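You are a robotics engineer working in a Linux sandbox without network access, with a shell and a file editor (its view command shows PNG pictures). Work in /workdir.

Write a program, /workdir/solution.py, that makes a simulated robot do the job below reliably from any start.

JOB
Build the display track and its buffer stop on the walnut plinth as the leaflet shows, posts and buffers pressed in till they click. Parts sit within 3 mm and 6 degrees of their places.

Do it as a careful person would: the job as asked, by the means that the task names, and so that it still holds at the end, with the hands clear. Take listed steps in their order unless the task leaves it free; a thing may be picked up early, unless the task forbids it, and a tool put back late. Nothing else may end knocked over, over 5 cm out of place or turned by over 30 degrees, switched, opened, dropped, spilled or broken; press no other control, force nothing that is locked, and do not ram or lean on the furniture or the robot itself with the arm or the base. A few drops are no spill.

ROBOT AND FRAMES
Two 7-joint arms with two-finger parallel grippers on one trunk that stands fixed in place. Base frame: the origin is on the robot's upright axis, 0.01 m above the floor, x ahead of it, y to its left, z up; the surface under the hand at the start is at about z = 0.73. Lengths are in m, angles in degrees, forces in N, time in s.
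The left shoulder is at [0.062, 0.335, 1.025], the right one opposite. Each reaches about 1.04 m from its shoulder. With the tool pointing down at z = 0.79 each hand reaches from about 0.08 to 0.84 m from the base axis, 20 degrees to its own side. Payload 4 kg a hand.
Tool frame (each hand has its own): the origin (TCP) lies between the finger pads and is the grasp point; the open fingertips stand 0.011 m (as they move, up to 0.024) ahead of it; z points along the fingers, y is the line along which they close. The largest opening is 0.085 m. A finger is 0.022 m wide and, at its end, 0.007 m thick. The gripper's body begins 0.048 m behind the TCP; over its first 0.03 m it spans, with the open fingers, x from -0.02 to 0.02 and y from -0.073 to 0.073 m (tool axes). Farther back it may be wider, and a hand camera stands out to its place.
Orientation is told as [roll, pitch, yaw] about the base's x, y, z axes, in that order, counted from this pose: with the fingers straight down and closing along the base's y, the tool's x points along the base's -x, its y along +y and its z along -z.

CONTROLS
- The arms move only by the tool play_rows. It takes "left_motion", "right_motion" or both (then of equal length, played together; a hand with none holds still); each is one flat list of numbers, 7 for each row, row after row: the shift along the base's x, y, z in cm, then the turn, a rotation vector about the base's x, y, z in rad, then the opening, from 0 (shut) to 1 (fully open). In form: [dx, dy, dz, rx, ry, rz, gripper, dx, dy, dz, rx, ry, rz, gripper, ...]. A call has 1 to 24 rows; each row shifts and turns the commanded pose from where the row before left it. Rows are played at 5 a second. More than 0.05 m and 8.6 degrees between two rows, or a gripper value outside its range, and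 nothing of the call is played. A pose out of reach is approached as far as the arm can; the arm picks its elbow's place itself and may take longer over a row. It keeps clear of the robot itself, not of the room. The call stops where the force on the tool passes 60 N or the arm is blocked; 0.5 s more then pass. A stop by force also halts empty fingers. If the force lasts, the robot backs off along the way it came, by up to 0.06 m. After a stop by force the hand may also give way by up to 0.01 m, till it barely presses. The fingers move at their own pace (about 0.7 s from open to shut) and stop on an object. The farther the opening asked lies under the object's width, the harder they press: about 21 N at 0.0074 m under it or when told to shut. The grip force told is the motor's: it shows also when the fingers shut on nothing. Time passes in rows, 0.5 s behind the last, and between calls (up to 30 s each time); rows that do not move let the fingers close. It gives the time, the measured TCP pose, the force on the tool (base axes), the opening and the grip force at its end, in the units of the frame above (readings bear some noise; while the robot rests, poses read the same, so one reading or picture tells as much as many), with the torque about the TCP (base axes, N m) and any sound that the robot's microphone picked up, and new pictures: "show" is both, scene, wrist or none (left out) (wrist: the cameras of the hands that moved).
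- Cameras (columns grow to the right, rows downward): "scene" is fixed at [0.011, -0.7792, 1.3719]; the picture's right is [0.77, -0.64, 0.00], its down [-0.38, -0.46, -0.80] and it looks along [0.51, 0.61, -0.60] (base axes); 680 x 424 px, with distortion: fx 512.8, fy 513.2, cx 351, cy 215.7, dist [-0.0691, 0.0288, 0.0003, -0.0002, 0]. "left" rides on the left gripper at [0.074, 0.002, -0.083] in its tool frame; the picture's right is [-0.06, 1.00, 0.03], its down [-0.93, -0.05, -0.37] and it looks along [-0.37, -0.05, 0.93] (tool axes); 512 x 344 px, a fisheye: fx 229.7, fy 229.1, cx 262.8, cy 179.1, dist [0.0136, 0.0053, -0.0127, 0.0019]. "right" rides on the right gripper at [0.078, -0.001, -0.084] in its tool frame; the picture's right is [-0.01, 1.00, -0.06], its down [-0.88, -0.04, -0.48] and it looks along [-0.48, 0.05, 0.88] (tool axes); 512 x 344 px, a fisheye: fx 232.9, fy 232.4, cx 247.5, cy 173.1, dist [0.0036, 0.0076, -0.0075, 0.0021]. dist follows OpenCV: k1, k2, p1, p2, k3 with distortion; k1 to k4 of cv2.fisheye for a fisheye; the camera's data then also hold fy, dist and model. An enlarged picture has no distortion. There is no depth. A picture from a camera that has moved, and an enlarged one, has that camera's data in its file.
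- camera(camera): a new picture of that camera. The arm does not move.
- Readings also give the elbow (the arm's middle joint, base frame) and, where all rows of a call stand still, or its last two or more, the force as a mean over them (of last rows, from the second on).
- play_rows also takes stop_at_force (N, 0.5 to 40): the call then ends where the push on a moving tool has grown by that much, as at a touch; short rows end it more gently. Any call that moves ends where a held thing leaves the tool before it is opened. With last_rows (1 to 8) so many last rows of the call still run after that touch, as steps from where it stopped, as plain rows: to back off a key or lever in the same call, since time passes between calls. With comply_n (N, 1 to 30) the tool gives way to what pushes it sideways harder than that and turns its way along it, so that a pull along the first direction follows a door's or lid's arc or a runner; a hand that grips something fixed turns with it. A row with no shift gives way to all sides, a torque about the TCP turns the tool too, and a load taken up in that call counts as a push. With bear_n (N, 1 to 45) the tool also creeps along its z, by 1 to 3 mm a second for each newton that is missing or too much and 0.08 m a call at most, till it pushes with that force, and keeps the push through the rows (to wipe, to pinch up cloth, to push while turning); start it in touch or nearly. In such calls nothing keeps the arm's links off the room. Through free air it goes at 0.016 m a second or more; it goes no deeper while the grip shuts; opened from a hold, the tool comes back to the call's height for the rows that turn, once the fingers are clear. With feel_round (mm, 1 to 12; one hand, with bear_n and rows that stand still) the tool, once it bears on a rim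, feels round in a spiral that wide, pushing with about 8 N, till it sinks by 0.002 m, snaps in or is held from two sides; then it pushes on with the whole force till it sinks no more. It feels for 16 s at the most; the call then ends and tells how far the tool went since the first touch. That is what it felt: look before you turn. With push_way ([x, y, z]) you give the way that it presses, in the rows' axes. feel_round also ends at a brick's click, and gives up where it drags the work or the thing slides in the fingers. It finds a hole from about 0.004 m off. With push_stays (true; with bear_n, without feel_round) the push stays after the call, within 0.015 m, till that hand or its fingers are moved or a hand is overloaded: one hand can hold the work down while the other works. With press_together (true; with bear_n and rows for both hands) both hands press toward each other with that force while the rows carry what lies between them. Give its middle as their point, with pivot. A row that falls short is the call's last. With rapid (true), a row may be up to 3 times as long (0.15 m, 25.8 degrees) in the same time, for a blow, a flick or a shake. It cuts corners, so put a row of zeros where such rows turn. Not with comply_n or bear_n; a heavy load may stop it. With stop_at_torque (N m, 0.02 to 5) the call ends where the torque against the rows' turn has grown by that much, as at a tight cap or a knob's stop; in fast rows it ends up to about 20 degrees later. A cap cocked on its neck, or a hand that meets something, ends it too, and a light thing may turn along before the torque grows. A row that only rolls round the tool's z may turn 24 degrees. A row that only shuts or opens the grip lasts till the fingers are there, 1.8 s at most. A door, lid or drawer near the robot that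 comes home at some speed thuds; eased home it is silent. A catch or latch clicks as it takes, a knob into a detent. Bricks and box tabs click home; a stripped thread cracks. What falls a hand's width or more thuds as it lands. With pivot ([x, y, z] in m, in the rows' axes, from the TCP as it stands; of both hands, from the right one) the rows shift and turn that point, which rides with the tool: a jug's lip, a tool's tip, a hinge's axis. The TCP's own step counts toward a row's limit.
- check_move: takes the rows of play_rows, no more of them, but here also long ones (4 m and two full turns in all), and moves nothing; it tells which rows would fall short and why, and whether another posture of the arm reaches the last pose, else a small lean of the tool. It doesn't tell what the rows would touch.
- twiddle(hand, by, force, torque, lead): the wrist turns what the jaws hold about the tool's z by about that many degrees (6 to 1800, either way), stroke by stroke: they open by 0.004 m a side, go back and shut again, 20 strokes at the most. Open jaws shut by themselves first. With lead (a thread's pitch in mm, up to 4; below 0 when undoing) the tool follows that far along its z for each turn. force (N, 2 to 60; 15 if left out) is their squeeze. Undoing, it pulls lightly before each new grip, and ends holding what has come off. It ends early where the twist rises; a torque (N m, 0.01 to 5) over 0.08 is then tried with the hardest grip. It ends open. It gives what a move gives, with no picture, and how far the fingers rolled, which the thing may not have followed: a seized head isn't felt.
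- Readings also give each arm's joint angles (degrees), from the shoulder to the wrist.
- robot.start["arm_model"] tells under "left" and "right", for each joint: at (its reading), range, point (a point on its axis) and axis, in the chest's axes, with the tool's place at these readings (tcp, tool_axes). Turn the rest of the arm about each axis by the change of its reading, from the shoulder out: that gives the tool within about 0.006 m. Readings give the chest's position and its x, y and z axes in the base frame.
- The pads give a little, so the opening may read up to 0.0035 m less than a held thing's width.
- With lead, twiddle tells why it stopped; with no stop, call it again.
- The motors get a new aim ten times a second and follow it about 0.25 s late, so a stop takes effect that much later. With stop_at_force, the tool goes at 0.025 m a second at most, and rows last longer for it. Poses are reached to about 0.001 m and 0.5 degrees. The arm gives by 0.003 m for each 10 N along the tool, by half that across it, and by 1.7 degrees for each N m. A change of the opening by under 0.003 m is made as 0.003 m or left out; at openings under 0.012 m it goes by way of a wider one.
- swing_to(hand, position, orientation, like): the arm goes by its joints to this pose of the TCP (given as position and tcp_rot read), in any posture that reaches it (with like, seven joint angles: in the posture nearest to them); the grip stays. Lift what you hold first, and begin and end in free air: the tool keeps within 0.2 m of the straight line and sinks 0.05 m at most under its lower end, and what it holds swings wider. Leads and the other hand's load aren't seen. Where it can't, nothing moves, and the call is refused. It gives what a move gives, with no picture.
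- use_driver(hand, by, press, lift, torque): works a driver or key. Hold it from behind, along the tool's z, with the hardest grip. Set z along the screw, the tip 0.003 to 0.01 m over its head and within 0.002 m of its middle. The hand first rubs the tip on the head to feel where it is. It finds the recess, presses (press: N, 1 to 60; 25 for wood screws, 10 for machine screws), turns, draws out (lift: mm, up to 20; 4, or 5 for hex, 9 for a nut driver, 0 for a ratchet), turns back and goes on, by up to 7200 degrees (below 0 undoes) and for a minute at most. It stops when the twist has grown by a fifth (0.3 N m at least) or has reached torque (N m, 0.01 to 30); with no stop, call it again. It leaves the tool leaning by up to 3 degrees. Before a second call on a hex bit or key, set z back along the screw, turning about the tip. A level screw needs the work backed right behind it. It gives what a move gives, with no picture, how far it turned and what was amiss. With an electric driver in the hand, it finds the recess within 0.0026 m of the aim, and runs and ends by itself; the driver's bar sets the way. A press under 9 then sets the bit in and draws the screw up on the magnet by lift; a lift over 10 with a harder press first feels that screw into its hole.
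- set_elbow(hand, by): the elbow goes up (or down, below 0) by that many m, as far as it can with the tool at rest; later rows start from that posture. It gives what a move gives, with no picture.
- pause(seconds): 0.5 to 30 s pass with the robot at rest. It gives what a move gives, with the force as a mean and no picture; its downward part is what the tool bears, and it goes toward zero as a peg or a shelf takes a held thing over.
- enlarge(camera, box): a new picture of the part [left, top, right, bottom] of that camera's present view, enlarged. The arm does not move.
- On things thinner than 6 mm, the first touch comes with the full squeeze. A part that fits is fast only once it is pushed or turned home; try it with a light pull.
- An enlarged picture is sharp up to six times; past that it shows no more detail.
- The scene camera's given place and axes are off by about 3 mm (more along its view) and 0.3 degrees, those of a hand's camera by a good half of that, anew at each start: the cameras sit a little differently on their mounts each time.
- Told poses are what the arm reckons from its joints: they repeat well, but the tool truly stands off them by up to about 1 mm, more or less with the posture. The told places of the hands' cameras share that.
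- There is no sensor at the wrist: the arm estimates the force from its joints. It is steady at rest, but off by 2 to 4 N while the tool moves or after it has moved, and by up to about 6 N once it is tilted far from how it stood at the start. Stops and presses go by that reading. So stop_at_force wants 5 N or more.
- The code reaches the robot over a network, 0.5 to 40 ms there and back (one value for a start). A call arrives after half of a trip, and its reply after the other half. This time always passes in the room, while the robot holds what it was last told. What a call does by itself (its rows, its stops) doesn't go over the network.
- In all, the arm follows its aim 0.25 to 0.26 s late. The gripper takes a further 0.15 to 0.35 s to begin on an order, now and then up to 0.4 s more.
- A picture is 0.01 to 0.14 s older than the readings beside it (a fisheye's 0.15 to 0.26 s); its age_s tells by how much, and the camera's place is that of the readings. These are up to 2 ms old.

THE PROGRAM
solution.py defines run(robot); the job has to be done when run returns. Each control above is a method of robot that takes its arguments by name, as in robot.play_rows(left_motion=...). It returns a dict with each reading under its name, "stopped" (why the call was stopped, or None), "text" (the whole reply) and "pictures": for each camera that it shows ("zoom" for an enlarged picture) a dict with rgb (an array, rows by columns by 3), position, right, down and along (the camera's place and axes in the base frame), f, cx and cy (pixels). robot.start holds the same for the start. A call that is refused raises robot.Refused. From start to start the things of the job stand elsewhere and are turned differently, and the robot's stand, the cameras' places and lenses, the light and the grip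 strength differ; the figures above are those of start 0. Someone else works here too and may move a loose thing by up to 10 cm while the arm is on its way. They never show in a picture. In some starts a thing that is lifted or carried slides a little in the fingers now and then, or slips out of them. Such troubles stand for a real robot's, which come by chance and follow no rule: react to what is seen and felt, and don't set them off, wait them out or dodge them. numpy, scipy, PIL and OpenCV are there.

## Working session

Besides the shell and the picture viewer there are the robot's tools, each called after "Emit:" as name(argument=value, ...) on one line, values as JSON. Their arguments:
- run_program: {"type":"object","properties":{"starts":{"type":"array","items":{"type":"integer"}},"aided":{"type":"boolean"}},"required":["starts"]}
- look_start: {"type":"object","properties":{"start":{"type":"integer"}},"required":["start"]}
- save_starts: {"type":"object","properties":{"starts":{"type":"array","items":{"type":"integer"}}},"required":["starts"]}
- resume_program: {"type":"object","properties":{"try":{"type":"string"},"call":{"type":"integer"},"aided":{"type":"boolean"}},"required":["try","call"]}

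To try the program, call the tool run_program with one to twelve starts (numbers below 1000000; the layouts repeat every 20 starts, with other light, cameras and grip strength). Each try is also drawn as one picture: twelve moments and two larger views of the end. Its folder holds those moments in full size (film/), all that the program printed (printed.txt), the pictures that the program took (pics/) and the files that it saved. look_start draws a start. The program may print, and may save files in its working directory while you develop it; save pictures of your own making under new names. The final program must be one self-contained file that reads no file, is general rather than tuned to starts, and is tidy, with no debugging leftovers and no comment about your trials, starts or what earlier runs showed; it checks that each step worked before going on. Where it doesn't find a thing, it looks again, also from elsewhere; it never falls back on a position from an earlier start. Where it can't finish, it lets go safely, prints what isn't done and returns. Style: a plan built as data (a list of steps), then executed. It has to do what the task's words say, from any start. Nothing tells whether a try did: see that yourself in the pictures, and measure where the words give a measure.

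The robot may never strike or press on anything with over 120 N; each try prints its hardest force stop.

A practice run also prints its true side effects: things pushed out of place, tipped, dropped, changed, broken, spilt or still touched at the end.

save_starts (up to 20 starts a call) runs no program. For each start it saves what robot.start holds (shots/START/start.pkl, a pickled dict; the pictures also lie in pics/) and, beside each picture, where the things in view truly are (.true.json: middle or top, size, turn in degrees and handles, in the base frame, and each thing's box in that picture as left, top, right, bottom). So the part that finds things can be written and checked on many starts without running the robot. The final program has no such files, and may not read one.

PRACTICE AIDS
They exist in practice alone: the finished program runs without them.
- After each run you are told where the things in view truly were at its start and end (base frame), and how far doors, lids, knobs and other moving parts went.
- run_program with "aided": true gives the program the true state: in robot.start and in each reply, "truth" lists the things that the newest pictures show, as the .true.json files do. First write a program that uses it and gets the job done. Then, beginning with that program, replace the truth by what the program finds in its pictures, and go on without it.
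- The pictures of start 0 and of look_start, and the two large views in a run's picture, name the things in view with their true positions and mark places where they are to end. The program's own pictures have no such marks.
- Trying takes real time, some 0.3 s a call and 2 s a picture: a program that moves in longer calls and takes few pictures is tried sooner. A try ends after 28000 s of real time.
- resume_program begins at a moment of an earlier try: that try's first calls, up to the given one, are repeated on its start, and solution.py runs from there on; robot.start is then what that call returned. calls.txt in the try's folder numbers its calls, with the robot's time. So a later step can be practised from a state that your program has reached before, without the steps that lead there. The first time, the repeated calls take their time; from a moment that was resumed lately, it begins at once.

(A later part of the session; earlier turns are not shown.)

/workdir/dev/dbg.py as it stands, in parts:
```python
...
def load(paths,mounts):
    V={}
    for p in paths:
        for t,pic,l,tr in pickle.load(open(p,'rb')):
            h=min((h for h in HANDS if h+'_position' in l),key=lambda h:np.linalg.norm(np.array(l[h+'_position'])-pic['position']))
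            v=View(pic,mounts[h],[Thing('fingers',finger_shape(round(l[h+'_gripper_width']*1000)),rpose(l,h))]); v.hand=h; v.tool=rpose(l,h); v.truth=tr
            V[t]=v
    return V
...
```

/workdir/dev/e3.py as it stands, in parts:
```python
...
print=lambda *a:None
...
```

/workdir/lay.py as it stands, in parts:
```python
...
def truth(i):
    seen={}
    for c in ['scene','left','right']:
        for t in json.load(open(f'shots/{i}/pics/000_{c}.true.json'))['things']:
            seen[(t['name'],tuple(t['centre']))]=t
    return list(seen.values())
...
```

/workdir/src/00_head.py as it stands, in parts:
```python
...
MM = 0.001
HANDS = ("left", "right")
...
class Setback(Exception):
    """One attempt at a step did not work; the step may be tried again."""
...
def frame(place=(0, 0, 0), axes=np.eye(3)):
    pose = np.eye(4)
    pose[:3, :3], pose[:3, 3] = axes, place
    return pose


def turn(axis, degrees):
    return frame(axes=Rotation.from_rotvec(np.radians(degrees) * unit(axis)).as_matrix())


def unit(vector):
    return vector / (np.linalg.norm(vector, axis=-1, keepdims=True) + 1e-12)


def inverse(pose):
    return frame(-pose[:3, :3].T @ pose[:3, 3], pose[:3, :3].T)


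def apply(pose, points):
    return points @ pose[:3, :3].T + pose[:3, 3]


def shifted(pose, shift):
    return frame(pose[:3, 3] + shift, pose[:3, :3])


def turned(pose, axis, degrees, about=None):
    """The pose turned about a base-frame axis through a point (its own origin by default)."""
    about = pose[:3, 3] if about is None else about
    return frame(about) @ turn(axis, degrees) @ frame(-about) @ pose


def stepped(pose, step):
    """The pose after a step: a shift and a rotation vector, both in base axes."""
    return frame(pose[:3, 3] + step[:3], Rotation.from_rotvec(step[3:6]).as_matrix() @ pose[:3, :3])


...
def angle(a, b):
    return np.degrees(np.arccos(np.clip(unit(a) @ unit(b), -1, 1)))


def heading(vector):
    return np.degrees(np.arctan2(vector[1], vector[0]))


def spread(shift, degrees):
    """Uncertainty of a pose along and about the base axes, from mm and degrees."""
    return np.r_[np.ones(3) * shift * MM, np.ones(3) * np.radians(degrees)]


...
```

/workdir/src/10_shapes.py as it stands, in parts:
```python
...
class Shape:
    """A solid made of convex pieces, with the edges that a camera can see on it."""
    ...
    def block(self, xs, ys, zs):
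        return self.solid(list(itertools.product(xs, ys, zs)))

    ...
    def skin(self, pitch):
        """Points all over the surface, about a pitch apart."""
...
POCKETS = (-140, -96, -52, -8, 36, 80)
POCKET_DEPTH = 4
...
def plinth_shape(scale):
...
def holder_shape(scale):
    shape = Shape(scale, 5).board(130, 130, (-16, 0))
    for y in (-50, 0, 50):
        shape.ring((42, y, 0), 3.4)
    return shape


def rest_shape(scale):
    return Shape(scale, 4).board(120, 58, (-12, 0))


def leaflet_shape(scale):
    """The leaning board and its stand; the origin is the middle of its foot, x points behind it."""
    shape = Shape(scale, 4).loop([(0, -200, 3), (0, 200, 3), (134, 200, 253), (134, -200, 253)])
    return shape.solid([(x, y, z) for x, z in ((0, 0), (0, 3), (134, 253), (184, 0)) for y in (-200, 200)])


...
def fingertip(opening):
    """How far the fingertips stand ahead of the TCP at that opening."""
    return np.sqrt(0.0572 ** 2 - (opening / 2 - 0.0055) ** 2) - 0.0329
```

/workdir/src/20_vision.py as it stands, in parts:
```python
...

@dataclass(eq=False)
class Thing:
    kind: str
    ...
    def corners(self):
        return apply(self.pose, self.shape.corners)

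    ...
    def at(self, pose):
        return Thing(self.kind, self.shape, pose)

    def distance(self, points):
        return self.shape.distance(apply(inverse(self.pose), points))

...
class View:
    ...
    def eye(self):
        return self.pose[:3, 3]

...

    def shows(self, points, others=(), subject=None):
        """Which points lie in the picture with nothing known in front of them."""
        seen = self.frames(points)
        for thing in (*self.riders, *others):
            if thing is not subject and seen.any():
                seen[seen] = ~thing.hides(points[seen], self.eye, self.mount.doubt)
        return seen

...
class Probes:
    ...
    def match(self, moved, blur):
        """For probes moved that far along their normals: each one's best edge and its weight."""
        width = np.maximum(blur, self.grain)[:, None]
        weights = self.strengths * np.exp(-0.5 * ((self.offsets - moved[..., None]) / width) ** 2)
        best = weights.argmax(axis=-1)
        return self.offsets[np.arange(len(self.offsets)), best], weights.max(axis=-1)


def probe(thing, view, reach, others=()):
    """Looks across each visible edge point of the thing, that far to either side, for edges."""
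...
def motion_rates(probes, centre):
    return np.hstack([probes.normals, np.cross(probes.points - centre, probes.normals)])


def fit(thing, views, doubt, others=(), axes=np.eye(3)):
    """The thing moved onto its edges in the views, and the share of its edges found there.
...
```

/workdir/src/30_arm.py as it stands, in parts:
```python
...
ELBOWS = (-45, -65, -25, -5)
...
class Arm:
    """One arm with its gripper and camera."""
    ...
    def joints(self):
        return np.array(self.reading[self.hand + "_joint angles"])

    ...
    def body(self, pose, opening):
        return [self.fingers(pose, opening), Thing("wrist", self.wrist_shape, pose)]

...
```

```bash
cd /workdir && cat dev/dbg.py dev/e3.py lay.py mont.py; ls runs shots
```

```text
import glob,pickle,sys,time
exec(''.join(open(f).read() for f in sorted(glob.glob('/workdir/src/*.py'))))
np.set_printoptions(precision=2,suppress=True,linewidth=170)
def rpose(l,h): return frame(l[h+'_position'],Rotation.from_euler('xyz',l[h+'_tcp_rot'],degrees=True).as_matrix()@FINGERS_DOWN[:3,:3])
def load(paths,mounts):
    V={}
    for p in paths:
        for t,pic,l,tr in pickle.load(open(p,'rb')):
            h=min((h for h in HANDS if h+'_position' in l),key=lambda h:np.linalg.norm(np.array(l[h+'_position'])-pic['position']))
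            v=View(pic,mounts[h],[Thing('fingers',finger_shape(round(l[h+'_gripper_width']*1000)),rpose(l,h))]); v.hand=h; v.tool=rpose(l,h); v.truth=tr
            V[t]=v
    return V
def draw(things,v,others=(),k=1,crop=False,label=''):
    im=cv2.resize(v.picture['rgb'][:,:,::-1].copy(),None,fx=k,fy=k,interpolation=cv2.INTER_CUBIC); al=[]
    for t in things:
        p=probe(t,v,1.2*MM,[o for o in others if o is not t])
        if not len(p.points): continue
        w=p.match(np.zeros(len(p.points)),.3*MM)[1]
        for u,a in zip((v.project(p.points)+.5)*k-.5,w):
            cv2.circle(im,tuple(int(c*16) for c in u),14,(0,int(255*min(1,2*a)),int(255*min(1,2-2*a))) if a>.25 else (255,0,255),-1,cv2.LINE_AA,4); al.append(u)
    if crop and al:
        al=np.array(al); c=(al.min(0)+al.max(0))/2; r=(al.max(0)-al.min(0)).max()/2*1.25
        im=cv2.warpAffine(im,np.array([[256/r,0,256-256/r*c[0]],[0,256/r,256-256/r*c[1]]]),(512,512),flags=cv2.INTER_CUBIC)
    cv2.putText(im,label,(3,14),0,.5,(0,0,0),3); cv2.putText(im,label,(3,14),0,.5,(0,255,255),1)
    return im
def sheet(ims,n=4,out='/tmp/m.png',k=1):
    H=max(i.shape[0] for i in ims);W=max(i.shape[1] for i in ims)
    ims=[np.pad(i,((0,H-i.shape[0]),(0,W-i.shape[1]),(0,0))) for i in ims]
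    n=min(n,len(ims))
    while len(ims)%n: ims.append(ims[0]*0)
    im=np.vstack([np.hstack(ims[r:r+n]) for r in range(0,len(ims),n)])
    cv2.imwrite(out,cv2.resize(im,None,fx=k,fy=k,interpolation=cv2.INTER_AREA))
def ps(T): return f"{T[:3,3]*1000} {Rotation.from_matrix(T[:3,:3]).as_euler('xyz',degrees=True)}"
import pickle,time
print=lambda *a:None
def run(robot):
    A={h:Arm(robot,h) for h in HANDS}; log=[]
    def shot(a,tag,pts=None):
        v=a.look(pts); log.append((tag,v.picture,{k:x for k,x in a.reading.items() if k.startswith(a.hand)},None))
    T=robot.start['truth']; log.append(('start',robot.start['pictures']['left'],{k:x for k,x in robot.start.items() if k.startswith('left')},T))
    pl=[t for t in T if 'plinth' in t['name']][0]; P=frame(pl['centre'])@turn(Z,(pl['yaw']%180)-90); P[2,3]=pl['foot_top_z'][0]
    for h,a in A.items():
        g=frame([.38,a.side*.3,1.06])@FINGERS_DOWN; q=a.linkage.postures(g)[0]; t=a.reading['time_s']; q0=a.joints
        ok=a.swing(g,q); print(h,ok,a.reading['time_s'],q0,q.round(),a.joints,apart(a.pose,g)); shot(a,h+'_first')
    for h,a in A.items():
        home=a.aim
        for i,(x,y,z,yaw) in enumerate([(-.1,.33,.28,0),(.1,.35,.26,-20),(-.08,.07,.2,0)]):
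            g=P@frame([x,y*a.side,z])@turn(Z,-yaw*a.side)@FINGERS_DOWN
            while not len(a.linkage.postures(g)): g=shifted(g,[-.01,0,0])
            ok=a.can_follow([g]); a.move(g); print(h,i,ok,g[:3,3].round(2),a.joints,a.linkage.postures(g)[0].round()); shot(a,f'{h}_s{i}')
        pts=apply(P,np.array([[x,y,.02] for x in(-.08,.08) for y in (-.05*a.side,.18*a.side)]))
        shot(a,h+'_c0',pts)
        for i,(x,y,z,yaw) in enumerate([(0,.09,.1,0),(-.02,.07,.12,100),(-.04,.07,.14,170)]):
            g=P@frame([x,y*a.side,z])@turn(Z,yaw*a.side)@FINGERS_DOWN
            while not len(a.linkage.postures(g)): g=shifted(g,[-.01,0,0])
            a.move(g); shot(a,f'{h}_c{i+1}',pts)
        a.move(shifted(turned(g,Z,-80*a.side),[-.05,0,.1]),shifted(home,[-.08,P[1,3]+a.side*.12,0]))
    pickle.dump(log,open('log.pkl','wb'))
import pickle,json,glob,cv2,numpy as np
def truth(i):
    seen={}
    for c in ['scene','left','right']:
        for t in json.load(open(f'shots/{i}/pics/000_{c}.true.json'))['things']:
            seen[(t['name'],tuple(t['centre']))]=t
    return list(seen.values())
if __name__=='__main__':
  import sys
  ids=[int(a) for a in sys.argv[1:]] or range(20)
  ims=[]
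  for i in ids:
    im=np.full((260,480,3),255,np.uint8)
    P=lambda x,y:(int((0.75-y)*330*16),int((0.95-x)*330*16))
    for x in np.arange(.2,1,.1): cv2.line(im,P(x,1),P(x,-1),(230,230,230),1,8,4)
    for y in np.arange(-.7,.8,.1): cv2.line(im,P(0,y),P(1,y),(230,230,230) if abs(y)>.01 else (150,150,150),1,8,4)
    T=truth(i); s=pickle.load(open(f'shots/{i}/start.pkl','rb'))
    for t in T:
        a=np.radians(t['yaw']);R=np.array([[np.cos(a),-np.sin(a)],[np.sin(a),np.cos(a)]])
        c=np.array(t['centre'][:2]);h=np.array(t['size'][:2])/2
        col={'oak sleeper':(60,140,220),'red stop beam':(0,0,255),'black rail':(0,0,0),'black buffer':(200,0,0),'brass stop lantern':(0,180,0)}.get(t['name'],(90,90,120))
        cv2.polylines(im,[np.array([P(*(c+R@(h*k))) for k in [(1,1),(1,-1),(-1,-1),(-1,1)]])],True,col,1,cv2.LINE_AA,4)
    for h in('left','right'): cv2.circle(im,P(*s[h+'_position'][:2]),40,(200,0,200),1,cv2.LINE_AA,4)
    cv2.putText(im,str(i),(5,20),0,.6,(0,0,0),2); cv2.rectangle(im,(0,0),(479,259),(0,0,0))
    ims.append(im)
    pl=[t for t in T if 'plinth' in t['name']][0]
    print(i,pl['centre'],pl['size'][0],pl['yaw'],pl['foot_top_z'],'| tilts',[(t['name'][-6:],t['tilt'],t['size']) for t in T if t['tilt'] not in(0,) and not(t['tilt']==79 and 'buffer' in t['name'])],'n',len(T),[ (s[h+'_position'][2],s[h+'_tcp_rot'][2]) for h in('left','right')], {c:(p['rgb'].shape[1],round(p['f']),p['model'][:3]) for c,p in s['pictures'].items()}, [t['size'] for t in T if 'lantern' in t['name'] or 'beam' in t['name']])
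  while len(ims)%4: ims.append(ims[0]*0)
  cv2.imwrite('/tmp/m.png',np.vstack([np.hstack(ims[r:r+4]) for r in range(0,len(ims),4)]))
import sys,cv2,numpy as np
out=sys.argv[1]; n=int(sys.argv[2]); sc=float(sys.argv[3]); fs=sys.argv[4:]
ims=[cv2.imread(f) for f in fs]
H=max(i.shape[0] for i in ims); W=max(i.shape[1] for i in ims)
o=[]
for f,i in zip(fs,ims):
    c=np.zeros((H,W,3),np.uint8); c[:i.shape[0],:i.shape[1]]=i
    c=cv2.resize(c,None,fx=sc,fy=sc,interpolation=cv2.INTER_CUBIC if sc>1 else cv2.INTER_AREA)
    t='/'.join(f.split('/')[-3:])[-34:-4]
    cv2.putText(c,t,(3,12),0,0.4,(0,0,0),3);cv2.putText(c,t,(3,12),0,0.4,(0,255,255),1)
    o.append(c)
while len(o)%n: o.append(o[0]*0)
cv2.imwrite(out,np.vstack([np.hstack(o[r:r+n]) for r in range(0,len(o),n)]))
runs:
002_start3
004_start3
005_start3
006_start11
006_start25
006_start3
007_start0
007_start10
007_start14
007_start16
007_start17
007_start2
007_start4
007_start6
007_start7

shots:
0
1
10
1000
1005
1010
11
12
123454
13
14
15
16
17
18
19
2
20
21
22
23
25
3
30
31
4
40
45
5
50
54321
6
60
65
7
70
777777
8
9
999990
```

View /workdir/start0/pics/000_scene.png

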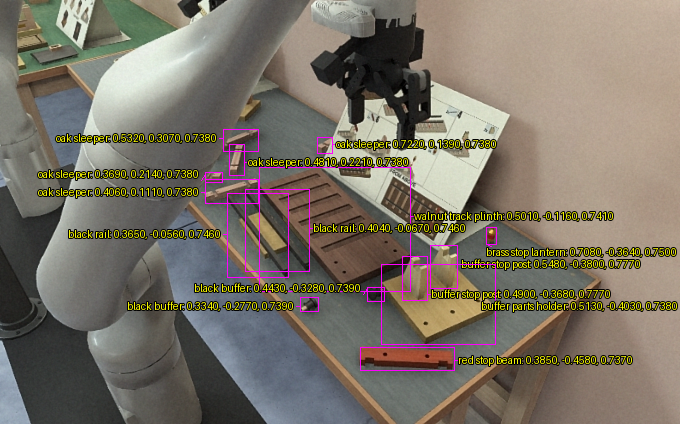

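```bash
cd /workdir && python3 lay.py > /dev/null; cat shots/3/pics/000_scene.true.json | head -c 5000
```

```text
{"time_s": 0.0, "things": [{"name": "walnut track plinth", "centre": [0.582, 0.114, 0.744], "size": [0.343, 0.141, 0.02], "yaw": -83.0, "tilt": 0, "foot_top_z": [0.734, 0.754], "box": [203, 144, 383, 272]}, {"name": "oak sleeper", "centre": [0.532, 0.519, 0.742], "size": [0.016, 0.113, 0.016], "yaw": 2.0, "tilt": 0, "foot_top_z": [0.734, 0.75], "box": [113, 275, 135, 288]}, {"name": "oak sleeper", "centre": [0.621, 0.555, 0.742], "size": [0.016, 0.113, 0.016], "yaw": -174.0, "tilt": 0, "foot_top_z": [0.734, 0.75]}, {"name": "oak sleeper", "centre": [0.662, 0.502, 0.742], "size": [0.016, 0.113, 0.016], "yaw": 9.0, "tilt": 0, "foot_top_z": [0.734, 0.75], "box": [99, 210, 131, 232]}, {"name": "oak sleeper", "centre": [0.75, 0.331, 0.742], "size": [0.016, 0.113, 0.016], "yaw": -86.0, "tilt": 0, "foot_top_z": [0.734, 0.75], "box": [162, 140, 186, 191]}, {"name": "oak sleeper", "centre": [0.527, 0.382, 0.742], "size": [0.016, 0.113, 0.016], "yaw": -50.0, "tilt": 0, "foot_top_z": [0.734, 0.75], "box": [161, 257, 199, 289]}, {"name": "oak sleeper", "centre": [0.417, 0.497, 0.742], "size": [0.016, 0.113, 0.016], "yaw": -9.0, "tilt": 0, "foot_top_z": [0.734, 0.75], "box": [102, 331, 159, 349]}, {"name": "black rail", "centre": [0.419, 0.079, 0.749], "size": [0.267, 0.008, 0.018], "yaw": -85.0, "tilt": 0, "foot_top_z": [0.74, 0.758], "box": [270, 246, 396, 303]}, {"name": "black rail", "centre": [0.457, 0.082, 0.749], "size": [0.267, 0.008, 0.018], "yaw": -85.0, "tilt": 0, "foot_top_z": [0.74, 0.758], "box": [262, 229, 388, 285]}, {"name": "red stop beam", "centre": [0.454, -0.252, 0.741], "size": [0.133, 0.022, 0.014], "yaw": -46.0, "tilt": 0, "foot_top_z": [0.734, 0.748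], "box": [462, 181, 498, 241]}, {"name": "brass stop lantern", "centre": [0.705, -0.296, 0.752], "size": [0.014, 0.014, 0.037], "yaw": -145.0, "tilt": 0, "foot_top_z": [0.734, 0.771]}, {"name": "buffer stop post", "centre": [0.631, -0.16, 0.779], "size": [0.048, 0.012, 0.076], "yaw": 76.0, "tilt": 0, "foot_top_z": [0.741, 0.817], "box": [402, 134, 422, 150]}, {"name": "buffer stop post", "centre": [0.686, -0.173, 0.779], "size": [0.048, 0.012, 0.076], "yaw": 76.0, "tilt": 0, "foot_top_z": [0.741, 0.817], "box": [395, 107, 407, 124]}, {"name": "black buffer", "centre": [0.549, -0.26, 0.742], "size": [0.02, 0.02, 0.027], "yaw": 152.0, "tilt": 79, "foot_top_z": [0.728, 0.756], "box": [462, 162, 474, 174]}, {"name": "black buffer", "centre": [0.512, -0.135, 0.742], "size": [0.02, 0.02, 0.027], "yaw": 88.0, "tilt": 79, "foot_top_z": [0.728, 0.756], "box": [412, 197, 426, 208]}, {"name": "buffer parts holder", "centre": [0.652, -0.194, 0.742], "size": [0.131, 0.131, 0.016], "yaw": -104.0, "tilt": 0, "foot_top_z": [0.734, 0.75], "box": [388, 108, 454, 168]}]}
```

View /tmp/m.png

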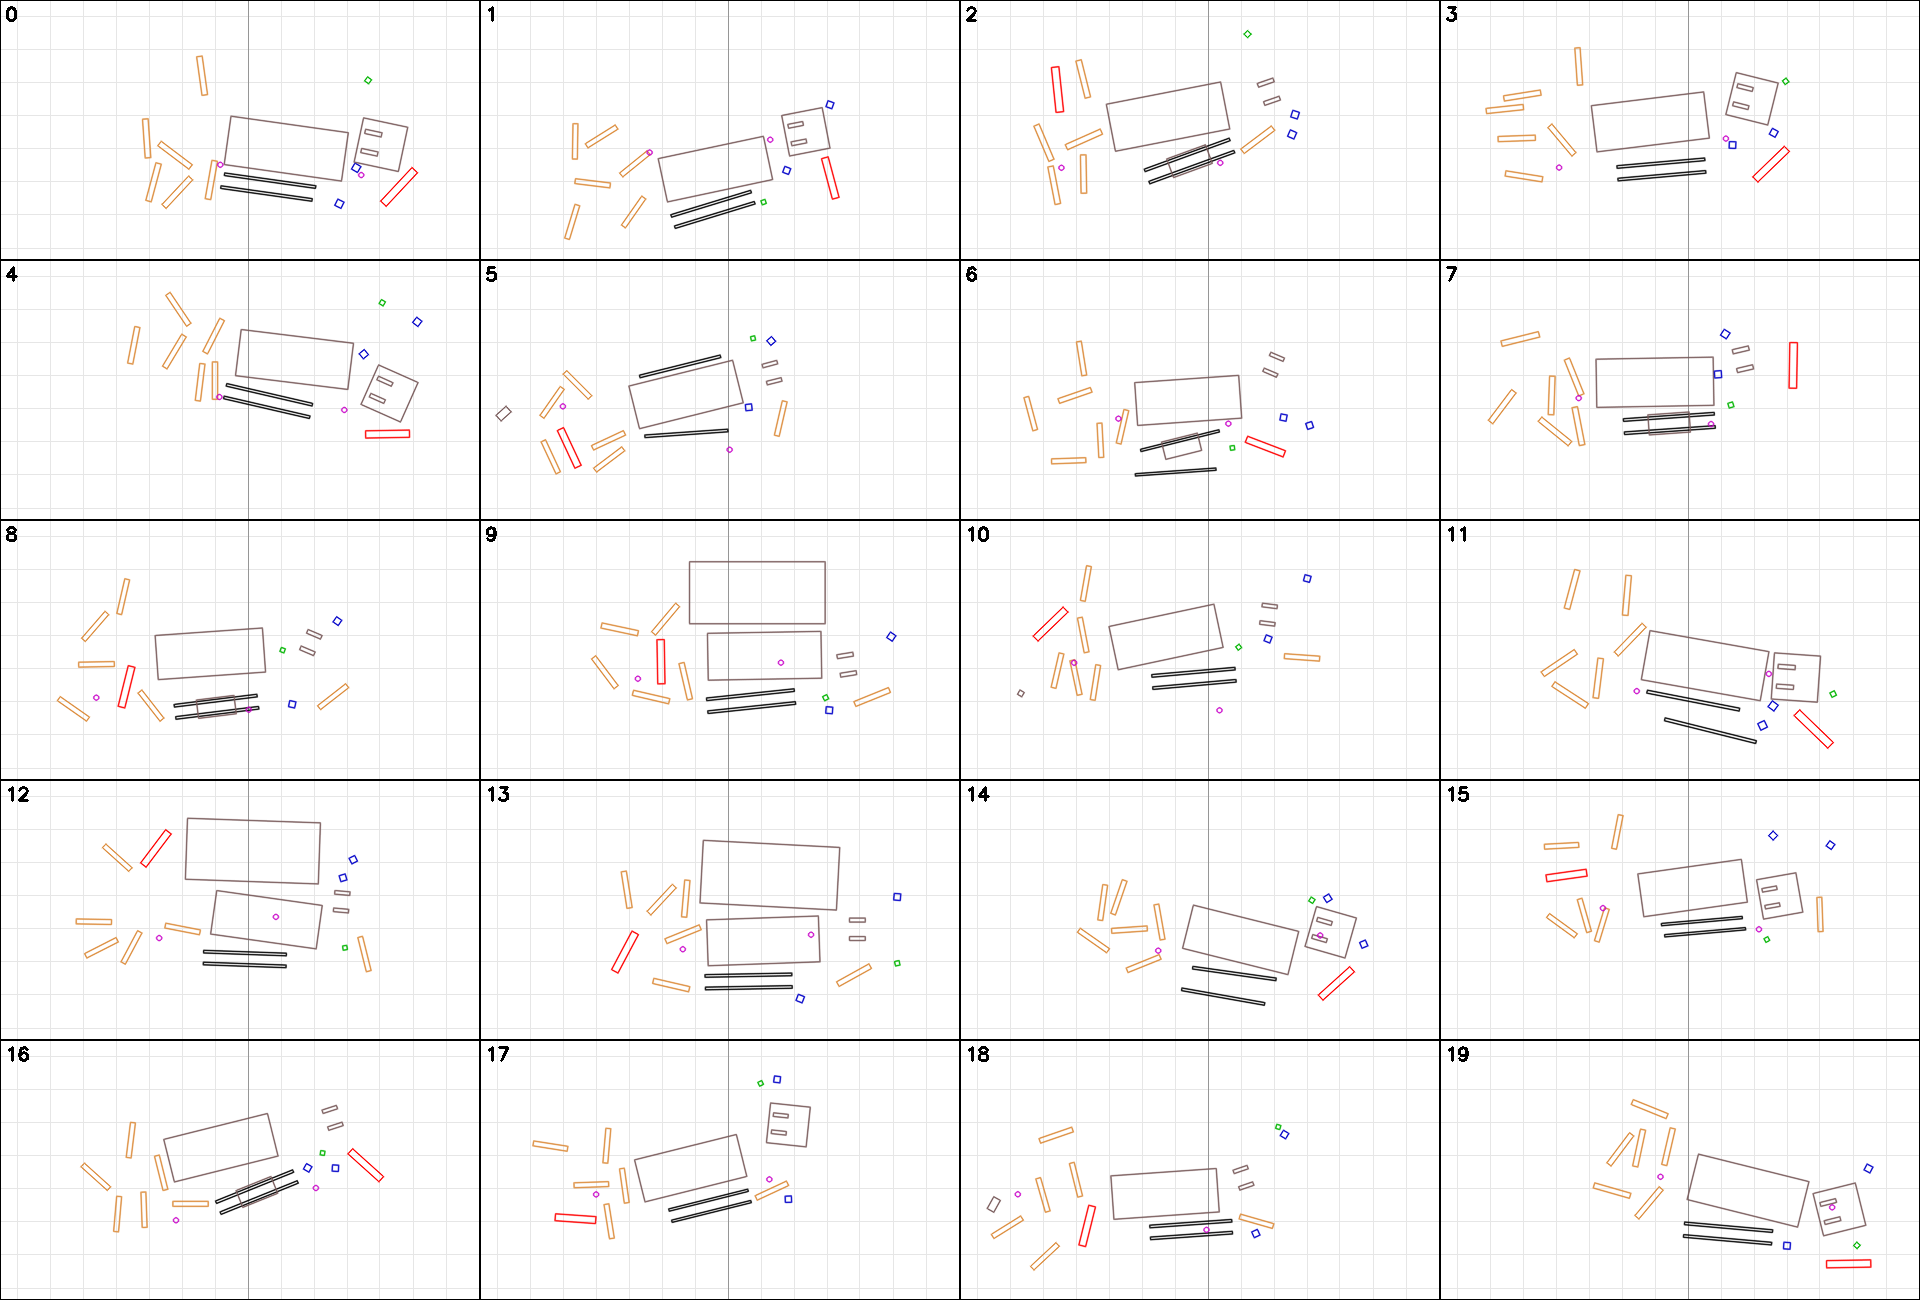

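```bash
cd /workdir && python3 - <<'E'
import re
s=open('src/20_vision.py').read()
s=s.replace('''    def shows(self, points, others=(), subject=None):''','''    def shows(self, points, others=()):''').replace("if thing is not subject and seen.any():","if seen.any():")
s=s.replace('''@dataclass
class Mount:''','''class Group:
    """Things that move as one, standing in for a shape."""

    def __init__(self, things):
        self.things = things
        self.corners = np.vstack([thing.corners for thing in things])

    def edges(self, eye):
        points, tangents = [], []
        for thing in self.things:
            own_points, own_tangents = thing.shape.edges(apply(inverse(thing.pose), eye))
            points.append(apply(thing.pose, own_points))
            tangents.append(own_tangents @ thing.pose[:3, :3].T)
        return np.vstack(points), np.vstack(tangents)

    def hides(self, points, eye, swell):
        return np.any([thing.hides(points, eye, swell) for thing in self.things], axis=0)


@dataclass(eq=False)
class Mount:''')
s=s.rstrip('\n')+'''


def calibrate(plinth, scale, views):
    """Corrects the cameras' mounts from views of the plinth; gives the plinth and the kit's scale."""
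    mounts = list(dict.fromkeys(view.mount for view in views))
    doubt = np.r_[spread(20, 5), 0.05, np.tile(spread(4, 0.3), len(mounts))]
    for slack in (spread(4, 1), spread(1.5, 0.4), spread(1, 0.3)):
        normal, right, used = np.diag(doubt ** -2), np.zeros(len(doubt)), []
        for view in views:
            seen, score = fit(plinth, [view], slack)
            if score < 0.4:
                continue
            probes = probe(seen, view, 1.2 * MM)
            offsets, weights = probes.match(np.zeros(len(probes.points)), 0.3 * MM)
            expected = apply(plinth.pose @ inverse(seen.pose), probes.points)
            camera = -motion_rates(probes, view.eye) @ np.kron(np.eye(2), view.pose[:3, :3])
            rates = np.column_stack([motion_rates(probes, plinth.place),
                                     np.sum((expected - plinth.place) * probes.normals, axis=1),
                                     *(camera * (mount is view.mount) for mount in mounts)])
            weighted = rates.T * weights / (1.5 * MM) ** 2
            normal += weighted @ rates
            right += weighted @ (offsets + np.sum((probes.points - expected) * probes.normals, axis=1))
            used.append(view.mount)
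        change = np.linalg.solve(normal, right)
        scale *= 1 + change[6]
        plinth = Thing("plinth", plinth_shape(scale), stepped(plinth.pose, change))
        for mount, step in zip(mounts, change[7:].reshape(-1, 6)):
            mount.offset = mount.offset @ stepped(frame(), step)
    if min(used.count(mount) for mount in mounts) < 3:
        raise Setback("the plinth was not seen clearly enough")
    for mount in mounts:
        mount.doubt = 0.7 * MM
    return plinth, scale


'''
open('src/20_vision.py','w').write(s)
E
cat > src/15_kit.py <<'E'
# --------------------------------------------------------------------------
# The kit: how each kind of part can lie and be held, and the leaflet's steps
# --------------------------------------------------------------------------

@dataclass(frozen=True, eq=False)
class Pinch:
    """A way to hold a part, in its own frame and in mm: the jaws close along an axis, on one of the spots."""
    axis: np.ndarray
    width: float
    spots: list
    bites: tuple


@dataclass(frozen=True, eq=False)
class Kind:
    """A kind of part: it looks the same after each of its spins, and can rest with any of its ups on top."""
    shape: object
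    spins: tuple
    ups: list
    pinches: list

    @property
    def round(self):
        return len(self.spins) > 2


def along(xs, z):
    return [(x, 0, z) for x in xs]


ANY_SPIN = tuple(range(0, 360, 30))
KINDS = {
    "sleeper": Kind(sleeper_shape, (0, 180), [Z, Y, -Z],
                    [Pinch(Y, 16, along((0, 14, 28, 44), 0), (5, 2, -1, -4)),
                     Pinch(Z, 16, along((0, 16, 46), 0), (5, 2))]),
    "rail": Kind(rail_shape, (0, 180), [Z, Y, -Z],
                 [Pinch(Y, 8, along((0, 22, 44), 0), (5, 1, -2)),
                  Pinch(Z, 18, along((0, 30, 44), 0), (2,))]),
    "post": Kind(post_shape, (0,), [Y, -Y, X],
                 [Pinch(Y, 12, [(-2, 0, 44), (-4, 0, 14)], (12, 6)),
                  Pinch(X, 48, [(0, 0, 6)], (3,))]),
    "beam": Kind(beam_shape, (0,), [Y, -Y, Z, -Z],
                 [Pinch(Y, 14, along((0, -14, 14, -28, 28), 0), (8, 4, 0)),
                  Pinch(Z, 22, along((0, -22, 22, -36, 36), 0), (4.5, 2, -1))]),
    "buffer": Kind(buffer_shape, ANY_SPIN, [unit(X + 0.2 * Z), -Z],
                   [Pinch(Y, 20, [(0, 0, 13)], (6.5, 4.5)),
                    Pinch(Z, 26.5, [(0, 0, 4.25)], (4,))]),
    "lantern": Kind(lantern_shape, ANY_SPIN, [Z, X],
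                    [Pinch(Y, 14, [(0, 0, 12)], (9, 4.5))]),
}


@dataclass(frozen=True, eq=False)
class Step:
    """A part and its seat on the plinth (mm; x points to the buffer stop), entered along way by depth."""
    name: str
    kind: str
    seat: np.ndarray
    way: np.ndarray
    depth: float
    clicks: bool = False
    into: str = None


RAIL_HEIGHT = 19 - POCKET_DEPTH
PLAN = [
    *(Step(f"sleeper {n}", "sleeper", frame((x, 0, 8 - POCKET_DEPTH)) @ turn(Z, 90), -Z, POCKET_DEPTH)
      for n, x in enumerate(POCKETS, 1)),
    *(Step(f"rail {n}", "rail", frame((-28, y, RAIL_HEIGHT)), -Z, 6) for n, y in enumerate((36, -36), 1)),
    *(Step(f"post {n}", "post", frame((134, y, 0)), -Z, 9, clicks=True) for n, y in enumerate((52, -52), 1)),
    Step("beam", "beam", frame((124, 0, 59)) @ turn(Z, 90), -Z, 18),
    *(Step(f"buffer {n}", "buffer", frame((117, y, 59)) @ turn(Y, -90), X, 9, clicks=True, into="beam")
      for n, y in enumerate((30, -30), 1)),
    Step("lantern", "lantern", frame((124, 0, 70)), -Z, 9, into="beam"),
]


E
cat > src/40_bench.py <<'E'
# --------------------------------------------------------------------------
# The bench: what is known to stand where
# --------------------------------------------------------------------------

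SLAB = Shape().block((0, 2000), (-1500, 1500), (-1000, 0))


class Bench:
    """The plinth with what is built on it, the loose parts, and everything that must be left alone."""

    def __init__(self, plinth, scale):
        self.plinth, self.scale = plinth, scale
        self.height = plinth.place[2] - 20 * MM * scale
        self.shapes = {name: kind.shape(scale) for name, kind in KINDS.items()}
        self.fixtures = {}
        self.loose = []
        self.built = {}

    def seat(self, step):
        return self.plinth.pose @ frame(step.seat[:3, 3] * self.scale * MM, step.seat[:3, :3])

    def way(self, step):
        return self.plinth.pose[:3, :3] @ step.way

    def part(self, name):
        return self.built[name].at(self.plinth.pose @ self.built[name].pose)

    def mount(self, name, part):
        self.built[name] = part.at(inverse(self.plinth.pose) @ part.pose)

    def work(self):
        return Thing("work", Group([self.plinth.at(frame()), *self.built.values()]), self.plinth.pose)

    def things(self, but=None):
        things = [self.plinth, *map(self.part, self.built), *self.fixtures.values(), *self.loose]
        return [thing for thing in things if thing is not but]

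    def room(self, but=None, extra=()):
        """Everything a hand has to keep off, with a wall assumed right behind the farthest thing."""
        facing = self.fixtures["leaflet"].pose
        depth = max(apply(inverse(facing), thing.corners)[:, 0].max() for thing in self.things())
        wall = Thing("wall", SLAB, facing @ frame((depth + 40 * MM, 0, 1)))
        table = Thing("table", SLAB, frame((0, 0, self.height)))
        return Room([table, wall, *self.things(but), *extra])


class Room:
    """Things to keep clear of."""
    PLENTY = 20 * MM

    def __init__(self, things):
        self.things = things
        self.low = np.array([thing.corners.min(axis=0) for thing in things])
        self.high = np.array([thing.corners.max(axis=0) for thing in things])

    def gap_to(self, points, most=PLENTY):
        near = np.all((points.min(axis=0) < self.high + most) & (points.max(axis=0) > self.low - most), axis=1)
        for k in np.flatnonzero(near):
            close = points[points[:, 2] < self.high[k, 2] + most]
            close = close[np.all((close > self.low[k] - most) & (close < self.high[k] + most), axis=1)]
            if len(close):
                most = min(most, self.things[k].distance(close).min())
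            if most < 0:
                break
        return most

    def gap(self, arm, pose, opening, load=None):
        """The clearance of the arm and its load with the tool at that pose, up to PLENTY."""
        fingers, wrist = arm.body(pose, opening)
        gap = self.gap_to(apply(pose, fingers.shape.skin(4 * MM)))
        if gap > 0:
            gap = min(gap, self.gap_to(apply(pose, wrist.shape.skin(10 * MM)), 24 * MM) - 4 * MM)
        if gap > 0:
            forearm = np.linspace(arm.linkage.wrist(pose), arm.linkage.shoulder, 15)
            gap = min(gap, self.gap_to(forearm, 70 * MM) - 50 * MM)
        if gap > 0 and load:
            gap = self.gap_to(apply(pose @ load.pose, load.shape.skin(4 * MM)), gap)
        return gap


E
cat > src/50_planner.py <<'E'
# --------------------------------------------------------------------------
# Planning: routes, grasps and handovers
# --------------------------------------------------------------------------

STAND_OFF = 45 * MM
RELEASE = 7 * MM
DETOURS = [(0, 0), (0, 40), (50, 40), (0, 90), (90, 90), (170, 90), (60, 180), (200, 200)]


def glide(start, end, long_way=False, stride=15 * MM, twist=6):
    """Poses from start to end; the tool leans the short way and rolls either way."""
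    axis, lean = np.cross(start[:3, 2], end[:3, 2]), angle(start[:3, 2], end[:3, 2])
    roll = heading(turned(start, axis, lean)[:3, :3].T @ end[:3, 0])
    roll -= np.copysign(360, roll) * long_way
    shift = end[:3, 3] - start[:3, 3]
    count = int(max(np.linalg.norm(shift) / stride, np.hypot(lean, roll) / twist)) + 1
    return [shifted(turned(start, axis, lean * t) @ turn(Z, roll * t), shift * t)
            for t in np.arange(1, count + 1) / count]


def followable(arm, poses):
    """Whether the arm can pass through the poses without winding its wrist past the end of its range."""
    rolls = arm.joints[6:]
    for pose in poses:
        options = arm.linkage.postures(pose)[:, 6]
        rolls = options[np.any(np.abs(options[:, None] - rolls) < 90, axis=1)]
        if not len(rolls):
            return False
    return True


def routes(arm, room, goal):
    """Free ways to the goal, the most direct first, each as a list of legs."""
    start, opening = arm.aim, arm.width
    margin = min(15 * MM, *(room.gap(arm, pose, opening, arm.load) - 2 * MM for pose in (start, goal)))
    for (back, up), long_way in itertools.product(DETOURS, (False, True)):
        first, last = (shifted(pose, np.array([-back, 0, up]) * MM) for pose in (start, goal))
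        for via, pose in ((first, start), (last, goal)):
            via[0, 3] = max(via[0, 3], min(pose[0, 3], 0.3))
            via[2, 3] = max(pose[2, 3], min(start[2, 3], goal[2, 3]) + up * MM)
        legs = [(start, first, False), (first, last, long_way), (last, goal, False)]
        if (followable(arm, [pose for leg in legs for pose in glide(*leg, 80 * MM, 25)])
                and all(room.gap(arm, pose, opening, arm.load) > margin for leg in legs for pose in glide(*leg))):
            yield [leg for leg in legs if leg[2] or not np.allclose(leg[0], leg[1])]


def backed(pose, distance=STAND_OFF):
    return pose @ frame(-distance * Z)


@dataclass(eq=False)
class Grasp:
    """The tool's pose in a part's frame, the width between the pads, and how awkward a hold it is."""
    tool: np.ndarray
    width: float
    cost: float


@lru_cache(maxsize=None)
def grasps(kind, scale):
    found = []
    for pinch in KINDS[kind].pinches:
        forward = -Z if pinch.axis is not Z else -X
        base = frame(axes=np.column_stack([np.cross(pinch.axis, forward), pinch.axis, forward]))
        for spot, pitch, flip, bite in itertools.product(pinch.spots, range(0, 360, 15), (0, 180), pinch.bites):
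            tool = frame(np.array(spot) * scale * MM) @ base @ turn(Y, pitch) @ turn(Z, flip)
            width = pinch.width * scale * MM
            cost = 0.5 * np.linalg.norm(np.subtract(spot, pinch.spots[0])) + 2.5 * (pinch.bites[0] - bite)
            found.append(Grasp(backed(tool, fingertip(width) - bite * scale * MM), width, cost))
    return found


@dataclass(eq=False)
class Hold:
    """An arm with a grasp on a part that stands at a pose, and how far its jaws may open there."""
    arm: Arm
    grasp: Grasp
    pose: np.ndarray
    opening: float
    cost: float

    @property
    def tool(self):
        return self.pose @ self.grasp.tool


def strain(arm, poses):
    """How near the arm comes to the ends of its reach and of its wrist's range; infinite beyond them."""
    postures = [arm.linkage.postures(pose) for pose in poses]
    if not all(map(len, postures)) or np.ptp([joints[0, 6] for joints in postures]) > 90:
        return np.inf
    stretch = max(map(arm.linkage.stretch, poses))
    return (300 * max(0, stretch - 0.95) + 0.3 * max(0, abs(postures[0][0, 6]) - 140)
            + 3 * (len(ELBOWS) - min(map(len, postures))))


def holds(arm, room, kind, scale, pose, choice=None, slacks=(14, 9, 5), most_lean=47):
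    """The ways in which the arm can reach a part at that pose; the best for each grasp."""
    best = {}
    spun = [pose @ turn(Z, spin) for spin in KINDS[kind].spins]
    for grasp, stance in itertools.product(grasps(kind, scale) if choice is None else choice, spun):
        tool = stance @ grasp.tool
        if -tool[2, 2] < np.cos(np.radians(most_lean)) or abs(tool[2, 1]) > 0.27:
            continue
        cost = grasp.cost + 0.4 * angle(tool[:3, 2], -Z)
        if grasp in best and best[grasp].cost <= cost or arm.linkage.stretch(tool) > 0.99:
            continue
        for slack in slacks:
            opening = grasp.width + slack * MM
            if room.gap(arm, tool, opening) > 1.5 * MM:
                cost += 1.5 * (slacks[0] - slack) + strain(arm, [tool, backed(tool), shifted(tool, STAND_OFF * Z)])
                clear = min(room.gap(arm, backed(tool, d), opening) - d / 10 for d in (15 * MM, STAND_OFF)) > 0
                if clear and cost < (best[grasp].cost if grasp in best else np.inf):
                    best[grasp] = Hold(arm, grasp, stance, opening, cost)
                break
    return best


def meeting(room, giver, taker, place):
    """A pose near that place for a part that passes from one hold to the other, or None."""
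    giving = Room(giver.arm.body(giver.grasp.tool, giver.grasp.width + 12 * MM))
    for back in (0, 20 * MM, STAND_OFF):
        for piece in taker.arm.body(backed(taker.grasp.tool, back), taker.grasp.width + 16 * MM):
            if giving.gap_to(apply(piece.pose, piece.shape.skin(10 * MM))) < 10 * MM:
                return None
    first, second = giver.grasp.tool[:3, 2], taker.grasp.tool[:3, 2]
    if not 55 < angle(first, second) < 130:
        return None
    left, up = unit(second - first) * giver.arm.side, -unit(first + second)
    level = frame(axes=np.array([np.cross(left, up), left, up]))
    options = []
    for yaw, pitch in itertools.product((0, -20, 20, -40, 40), (0, -25, 25)):
        pose = frame(place) @ turn(Z, yaw) @ turn(Y, pitch) @ level
        tools = [(hold.arm, pose @ hold.grasp.tool) for hold in (giver, taker)]
        cost = 0.2 * (abs(yaw) + abs(pitch)) + sum(strain(arm, [tool, backed(tool)]) for arm, tool in tools)
        if cost < np.inf and all(room.gap(arm, tool, 40 * MM) > 15 * MM for arm, tool in tools):
            options.append((cost, pose))
    return min(options, key=lambda option: option[0])[1] if options else None


@dataclass
class Transfer:
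    """How a part gets to its seat: picked with one hold, put with one, and handed over if they differ."""
    part: Thing
    pick: Hold
    put: Hold
    meeting: np.ndarray = None

    @property
    def cost(self):
        return self.pick.cost + self.put.cost


def plan_transfer(bench, arms, parts, seat):
    """The easiest way to bring one of the parts to the seat, or None."""
    kind, room = parts[0].kind, bench.room()
    puts = [hold for arm in arms
            for hold in holds(arm, room, kind, bench.scale, seat, slacks=(RELEASE / MM,)).values()]
    picks = [(part, hold) for part in parts for arm in arms
             for hold in holds(arm, bench.room(but=part), kind, bench.scale, part.pose).values()]
    transfers = sorted((Transfer(part, pick, put) for part, pick in picks for put in puts
                        if pick.arm is not put.arm or pick.grasp is put.grasp), key=lambda transfer: transfer.cost)
    for transfer in transfers:
        if transfer.pick.arm is transfer.put.arm:
            return transfer
    place = np.array([min(0.45, bench.plinth.place[0] - 0.06), 0, bench.height + 0.14])
    for transfer in transfers[:600]:
        transfer.meeting = meeting(room, transfer.pick, transfer.put, place)
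        if transfer.meeting is not None:
            return transfer
    return None


E
cat > dev/aid.py <<'E'
def truth_bench(T, bench=None):
    pl=[t for t in T if 'plinth' in t['name']][0]; s=pl['size'][0]/.34
    P=frame([*pl['centre'][:2],pl['foot_top_z'][1]])@turn(Z,pl['yaw'])
    b=bench or Bench(Thing('plinth',plinth_shape(s),P),s); s=b.scale
    yaw=(pl['yaw']%180)-90
    b.fixtures['leaflet']=Thing('leaflet',leaflet_shape(1.04),frame([*pl['centre'][:2],b.height])@turn(Z,yaw)@frame([.07*s+.012,0,0]))
    b.loose=[]
    for t in T:
        n=t['name']; F=frame(t['centre'])@turn(Z,t['yaw']); k=None
        if n=='oak sleeper': k,F='sleeper',F@turn(Z,90)
        if n=='black rail': k='rail'
        if n=='buffer stop post': k,F='post',F@frame([0,0,-.0285*s])
        if n=='red stop beam': k,F='beam',F@turn(X,90)
        if n=='brass stop lantern': k,F='lantern',F@frame([0,0,-.0095*s])
        if n=='black buffer': k,F='buffer',F@turn(Z,BUF_YAW)@turn(Y,-79)@frame([0,0,-.00425*s])
        if n=='buffer parts holder': b.fixtures['holder']=Thing('holder',holder_shape(s),F@frame([0,0,.008*s]))
        if k: b.loose.append(Thing(k,b.shapes[k],F))
    ps_=[t for t in b.loose if t.kind=='post']
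    if 'holder' not in b.fixtures and len(ps_)==2:
        b.fixtures['holder']=Thing('holder',holder_shape(s),frame((ps_[0].place+ps_[1].place)/2,ps_[0].pose[:3,:3])@turn(Z,180)@frame([.028*s,0,0]))
    rs=[t for t in b.loose if t.kind=='rail' and t.place[2]>b.height+.012]
    if len(rs)==2: b.fixtures['rest']=Thing('rest',rest_shape(s),frame([*(rs[0].place+rs[1].place)[:2]/2,b.height+.012*s],rs[0].pose[:3,:3]))
    return b
BUF_YAW=0
E
cat > dev/t_plan.py <<'E'
exec(open('dev/dbg.py').read()); exec(open('dev/aid.py').read())
from lay import truth
class R: pass
for i in [int(a) for a in sys.argv[1:]] or range(20):
    r=R(); r.start=pickle.load(open(f'shots/{i}/start.pkl','rb'))
    arms=[Arm(r,h) for h in HANDS]; b=truth_bench(truth(i)); out=[]
    for st in PLAN:
        t0=time.time(); parts=[p for p in b.loose if p.kind==st.kind]
        tr=plan_transfer(b,arms,parts,b.seat(st)) if parts else None
        b.mount(st.name,Thing(st.kind,b.shapes[st.kind],b.seat(st)))
        if tr: b.loose.remove(tr.part); out.append(f"{st.name[:3]}:{tr.pick.arm.hand[0]}{tr.put.arm.hand[0]} {tr.cost:.0f} t{angle(tr.pick.tool[:3,2],-Z):.0f}/{angle(tr.put.tool[:3,2],-Z):.0f} {time.time()-t0:.0f}s")
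        else: out.append(f"{st.name[:3]}:{'NONE' if parts else '-'}")
    print(i,' | '.join(out),flush=True)
E
python3 - 0 3 10 < dev/t_plan.py
```

```text
0 sle:ll 15 t0/0 9s | sle:ll 15 t0/0 8s | sle:ll 15 t0/0 6s | sle:ll 15 t0/0 5s | sle:ll 15 t0/0 3s | sle:ll 15 t0/0 2s | rai:ll 20 t0/0 3s | rai:ll 20 t0/0 2s | pos:rr 0 t0/0 1s | pos:rr 0 t0/0 0s | bea:rl 24 t0/15 2s | buf:NONE | buf:NONE | lan:NONE
3 sle:ll 15 t0/0 6s | sle:ll 15 t0/0 5s | sle:ll 15 t0/0 4s | sle:ll 29 t0/0 3s | sle:ll 15 t0/0 2s | sle:NONE | rai:ll 20 t0/0 2s | rai:ll 20 t0/0 1s | pos:rr 0 t0/0 1s | pos:rr 0 t0/0 0s | bea:rl 24 t0/15 2s | buf:NONE | buf:NONE | lan:rr 0 t0/0 1s
10 sle:ll 15 t0/0 6s | sle:rr 15 t0/0 5s | sle:ll 15 t0/0 4s | sle:ll 15 t0/0 3s | sle:ll 15 t0/0 2s | sle:NONE | rai:ll 20 t0/0 2s | rai:ll 20 t0/0 2s | pos:rr 14 t15/15 1s | pos:rr 43 t45/45 0s | bea:lr 30 t0/30 1s | buf:NONE | buf:NONE | lan:ll 0 t0/0 1s
```

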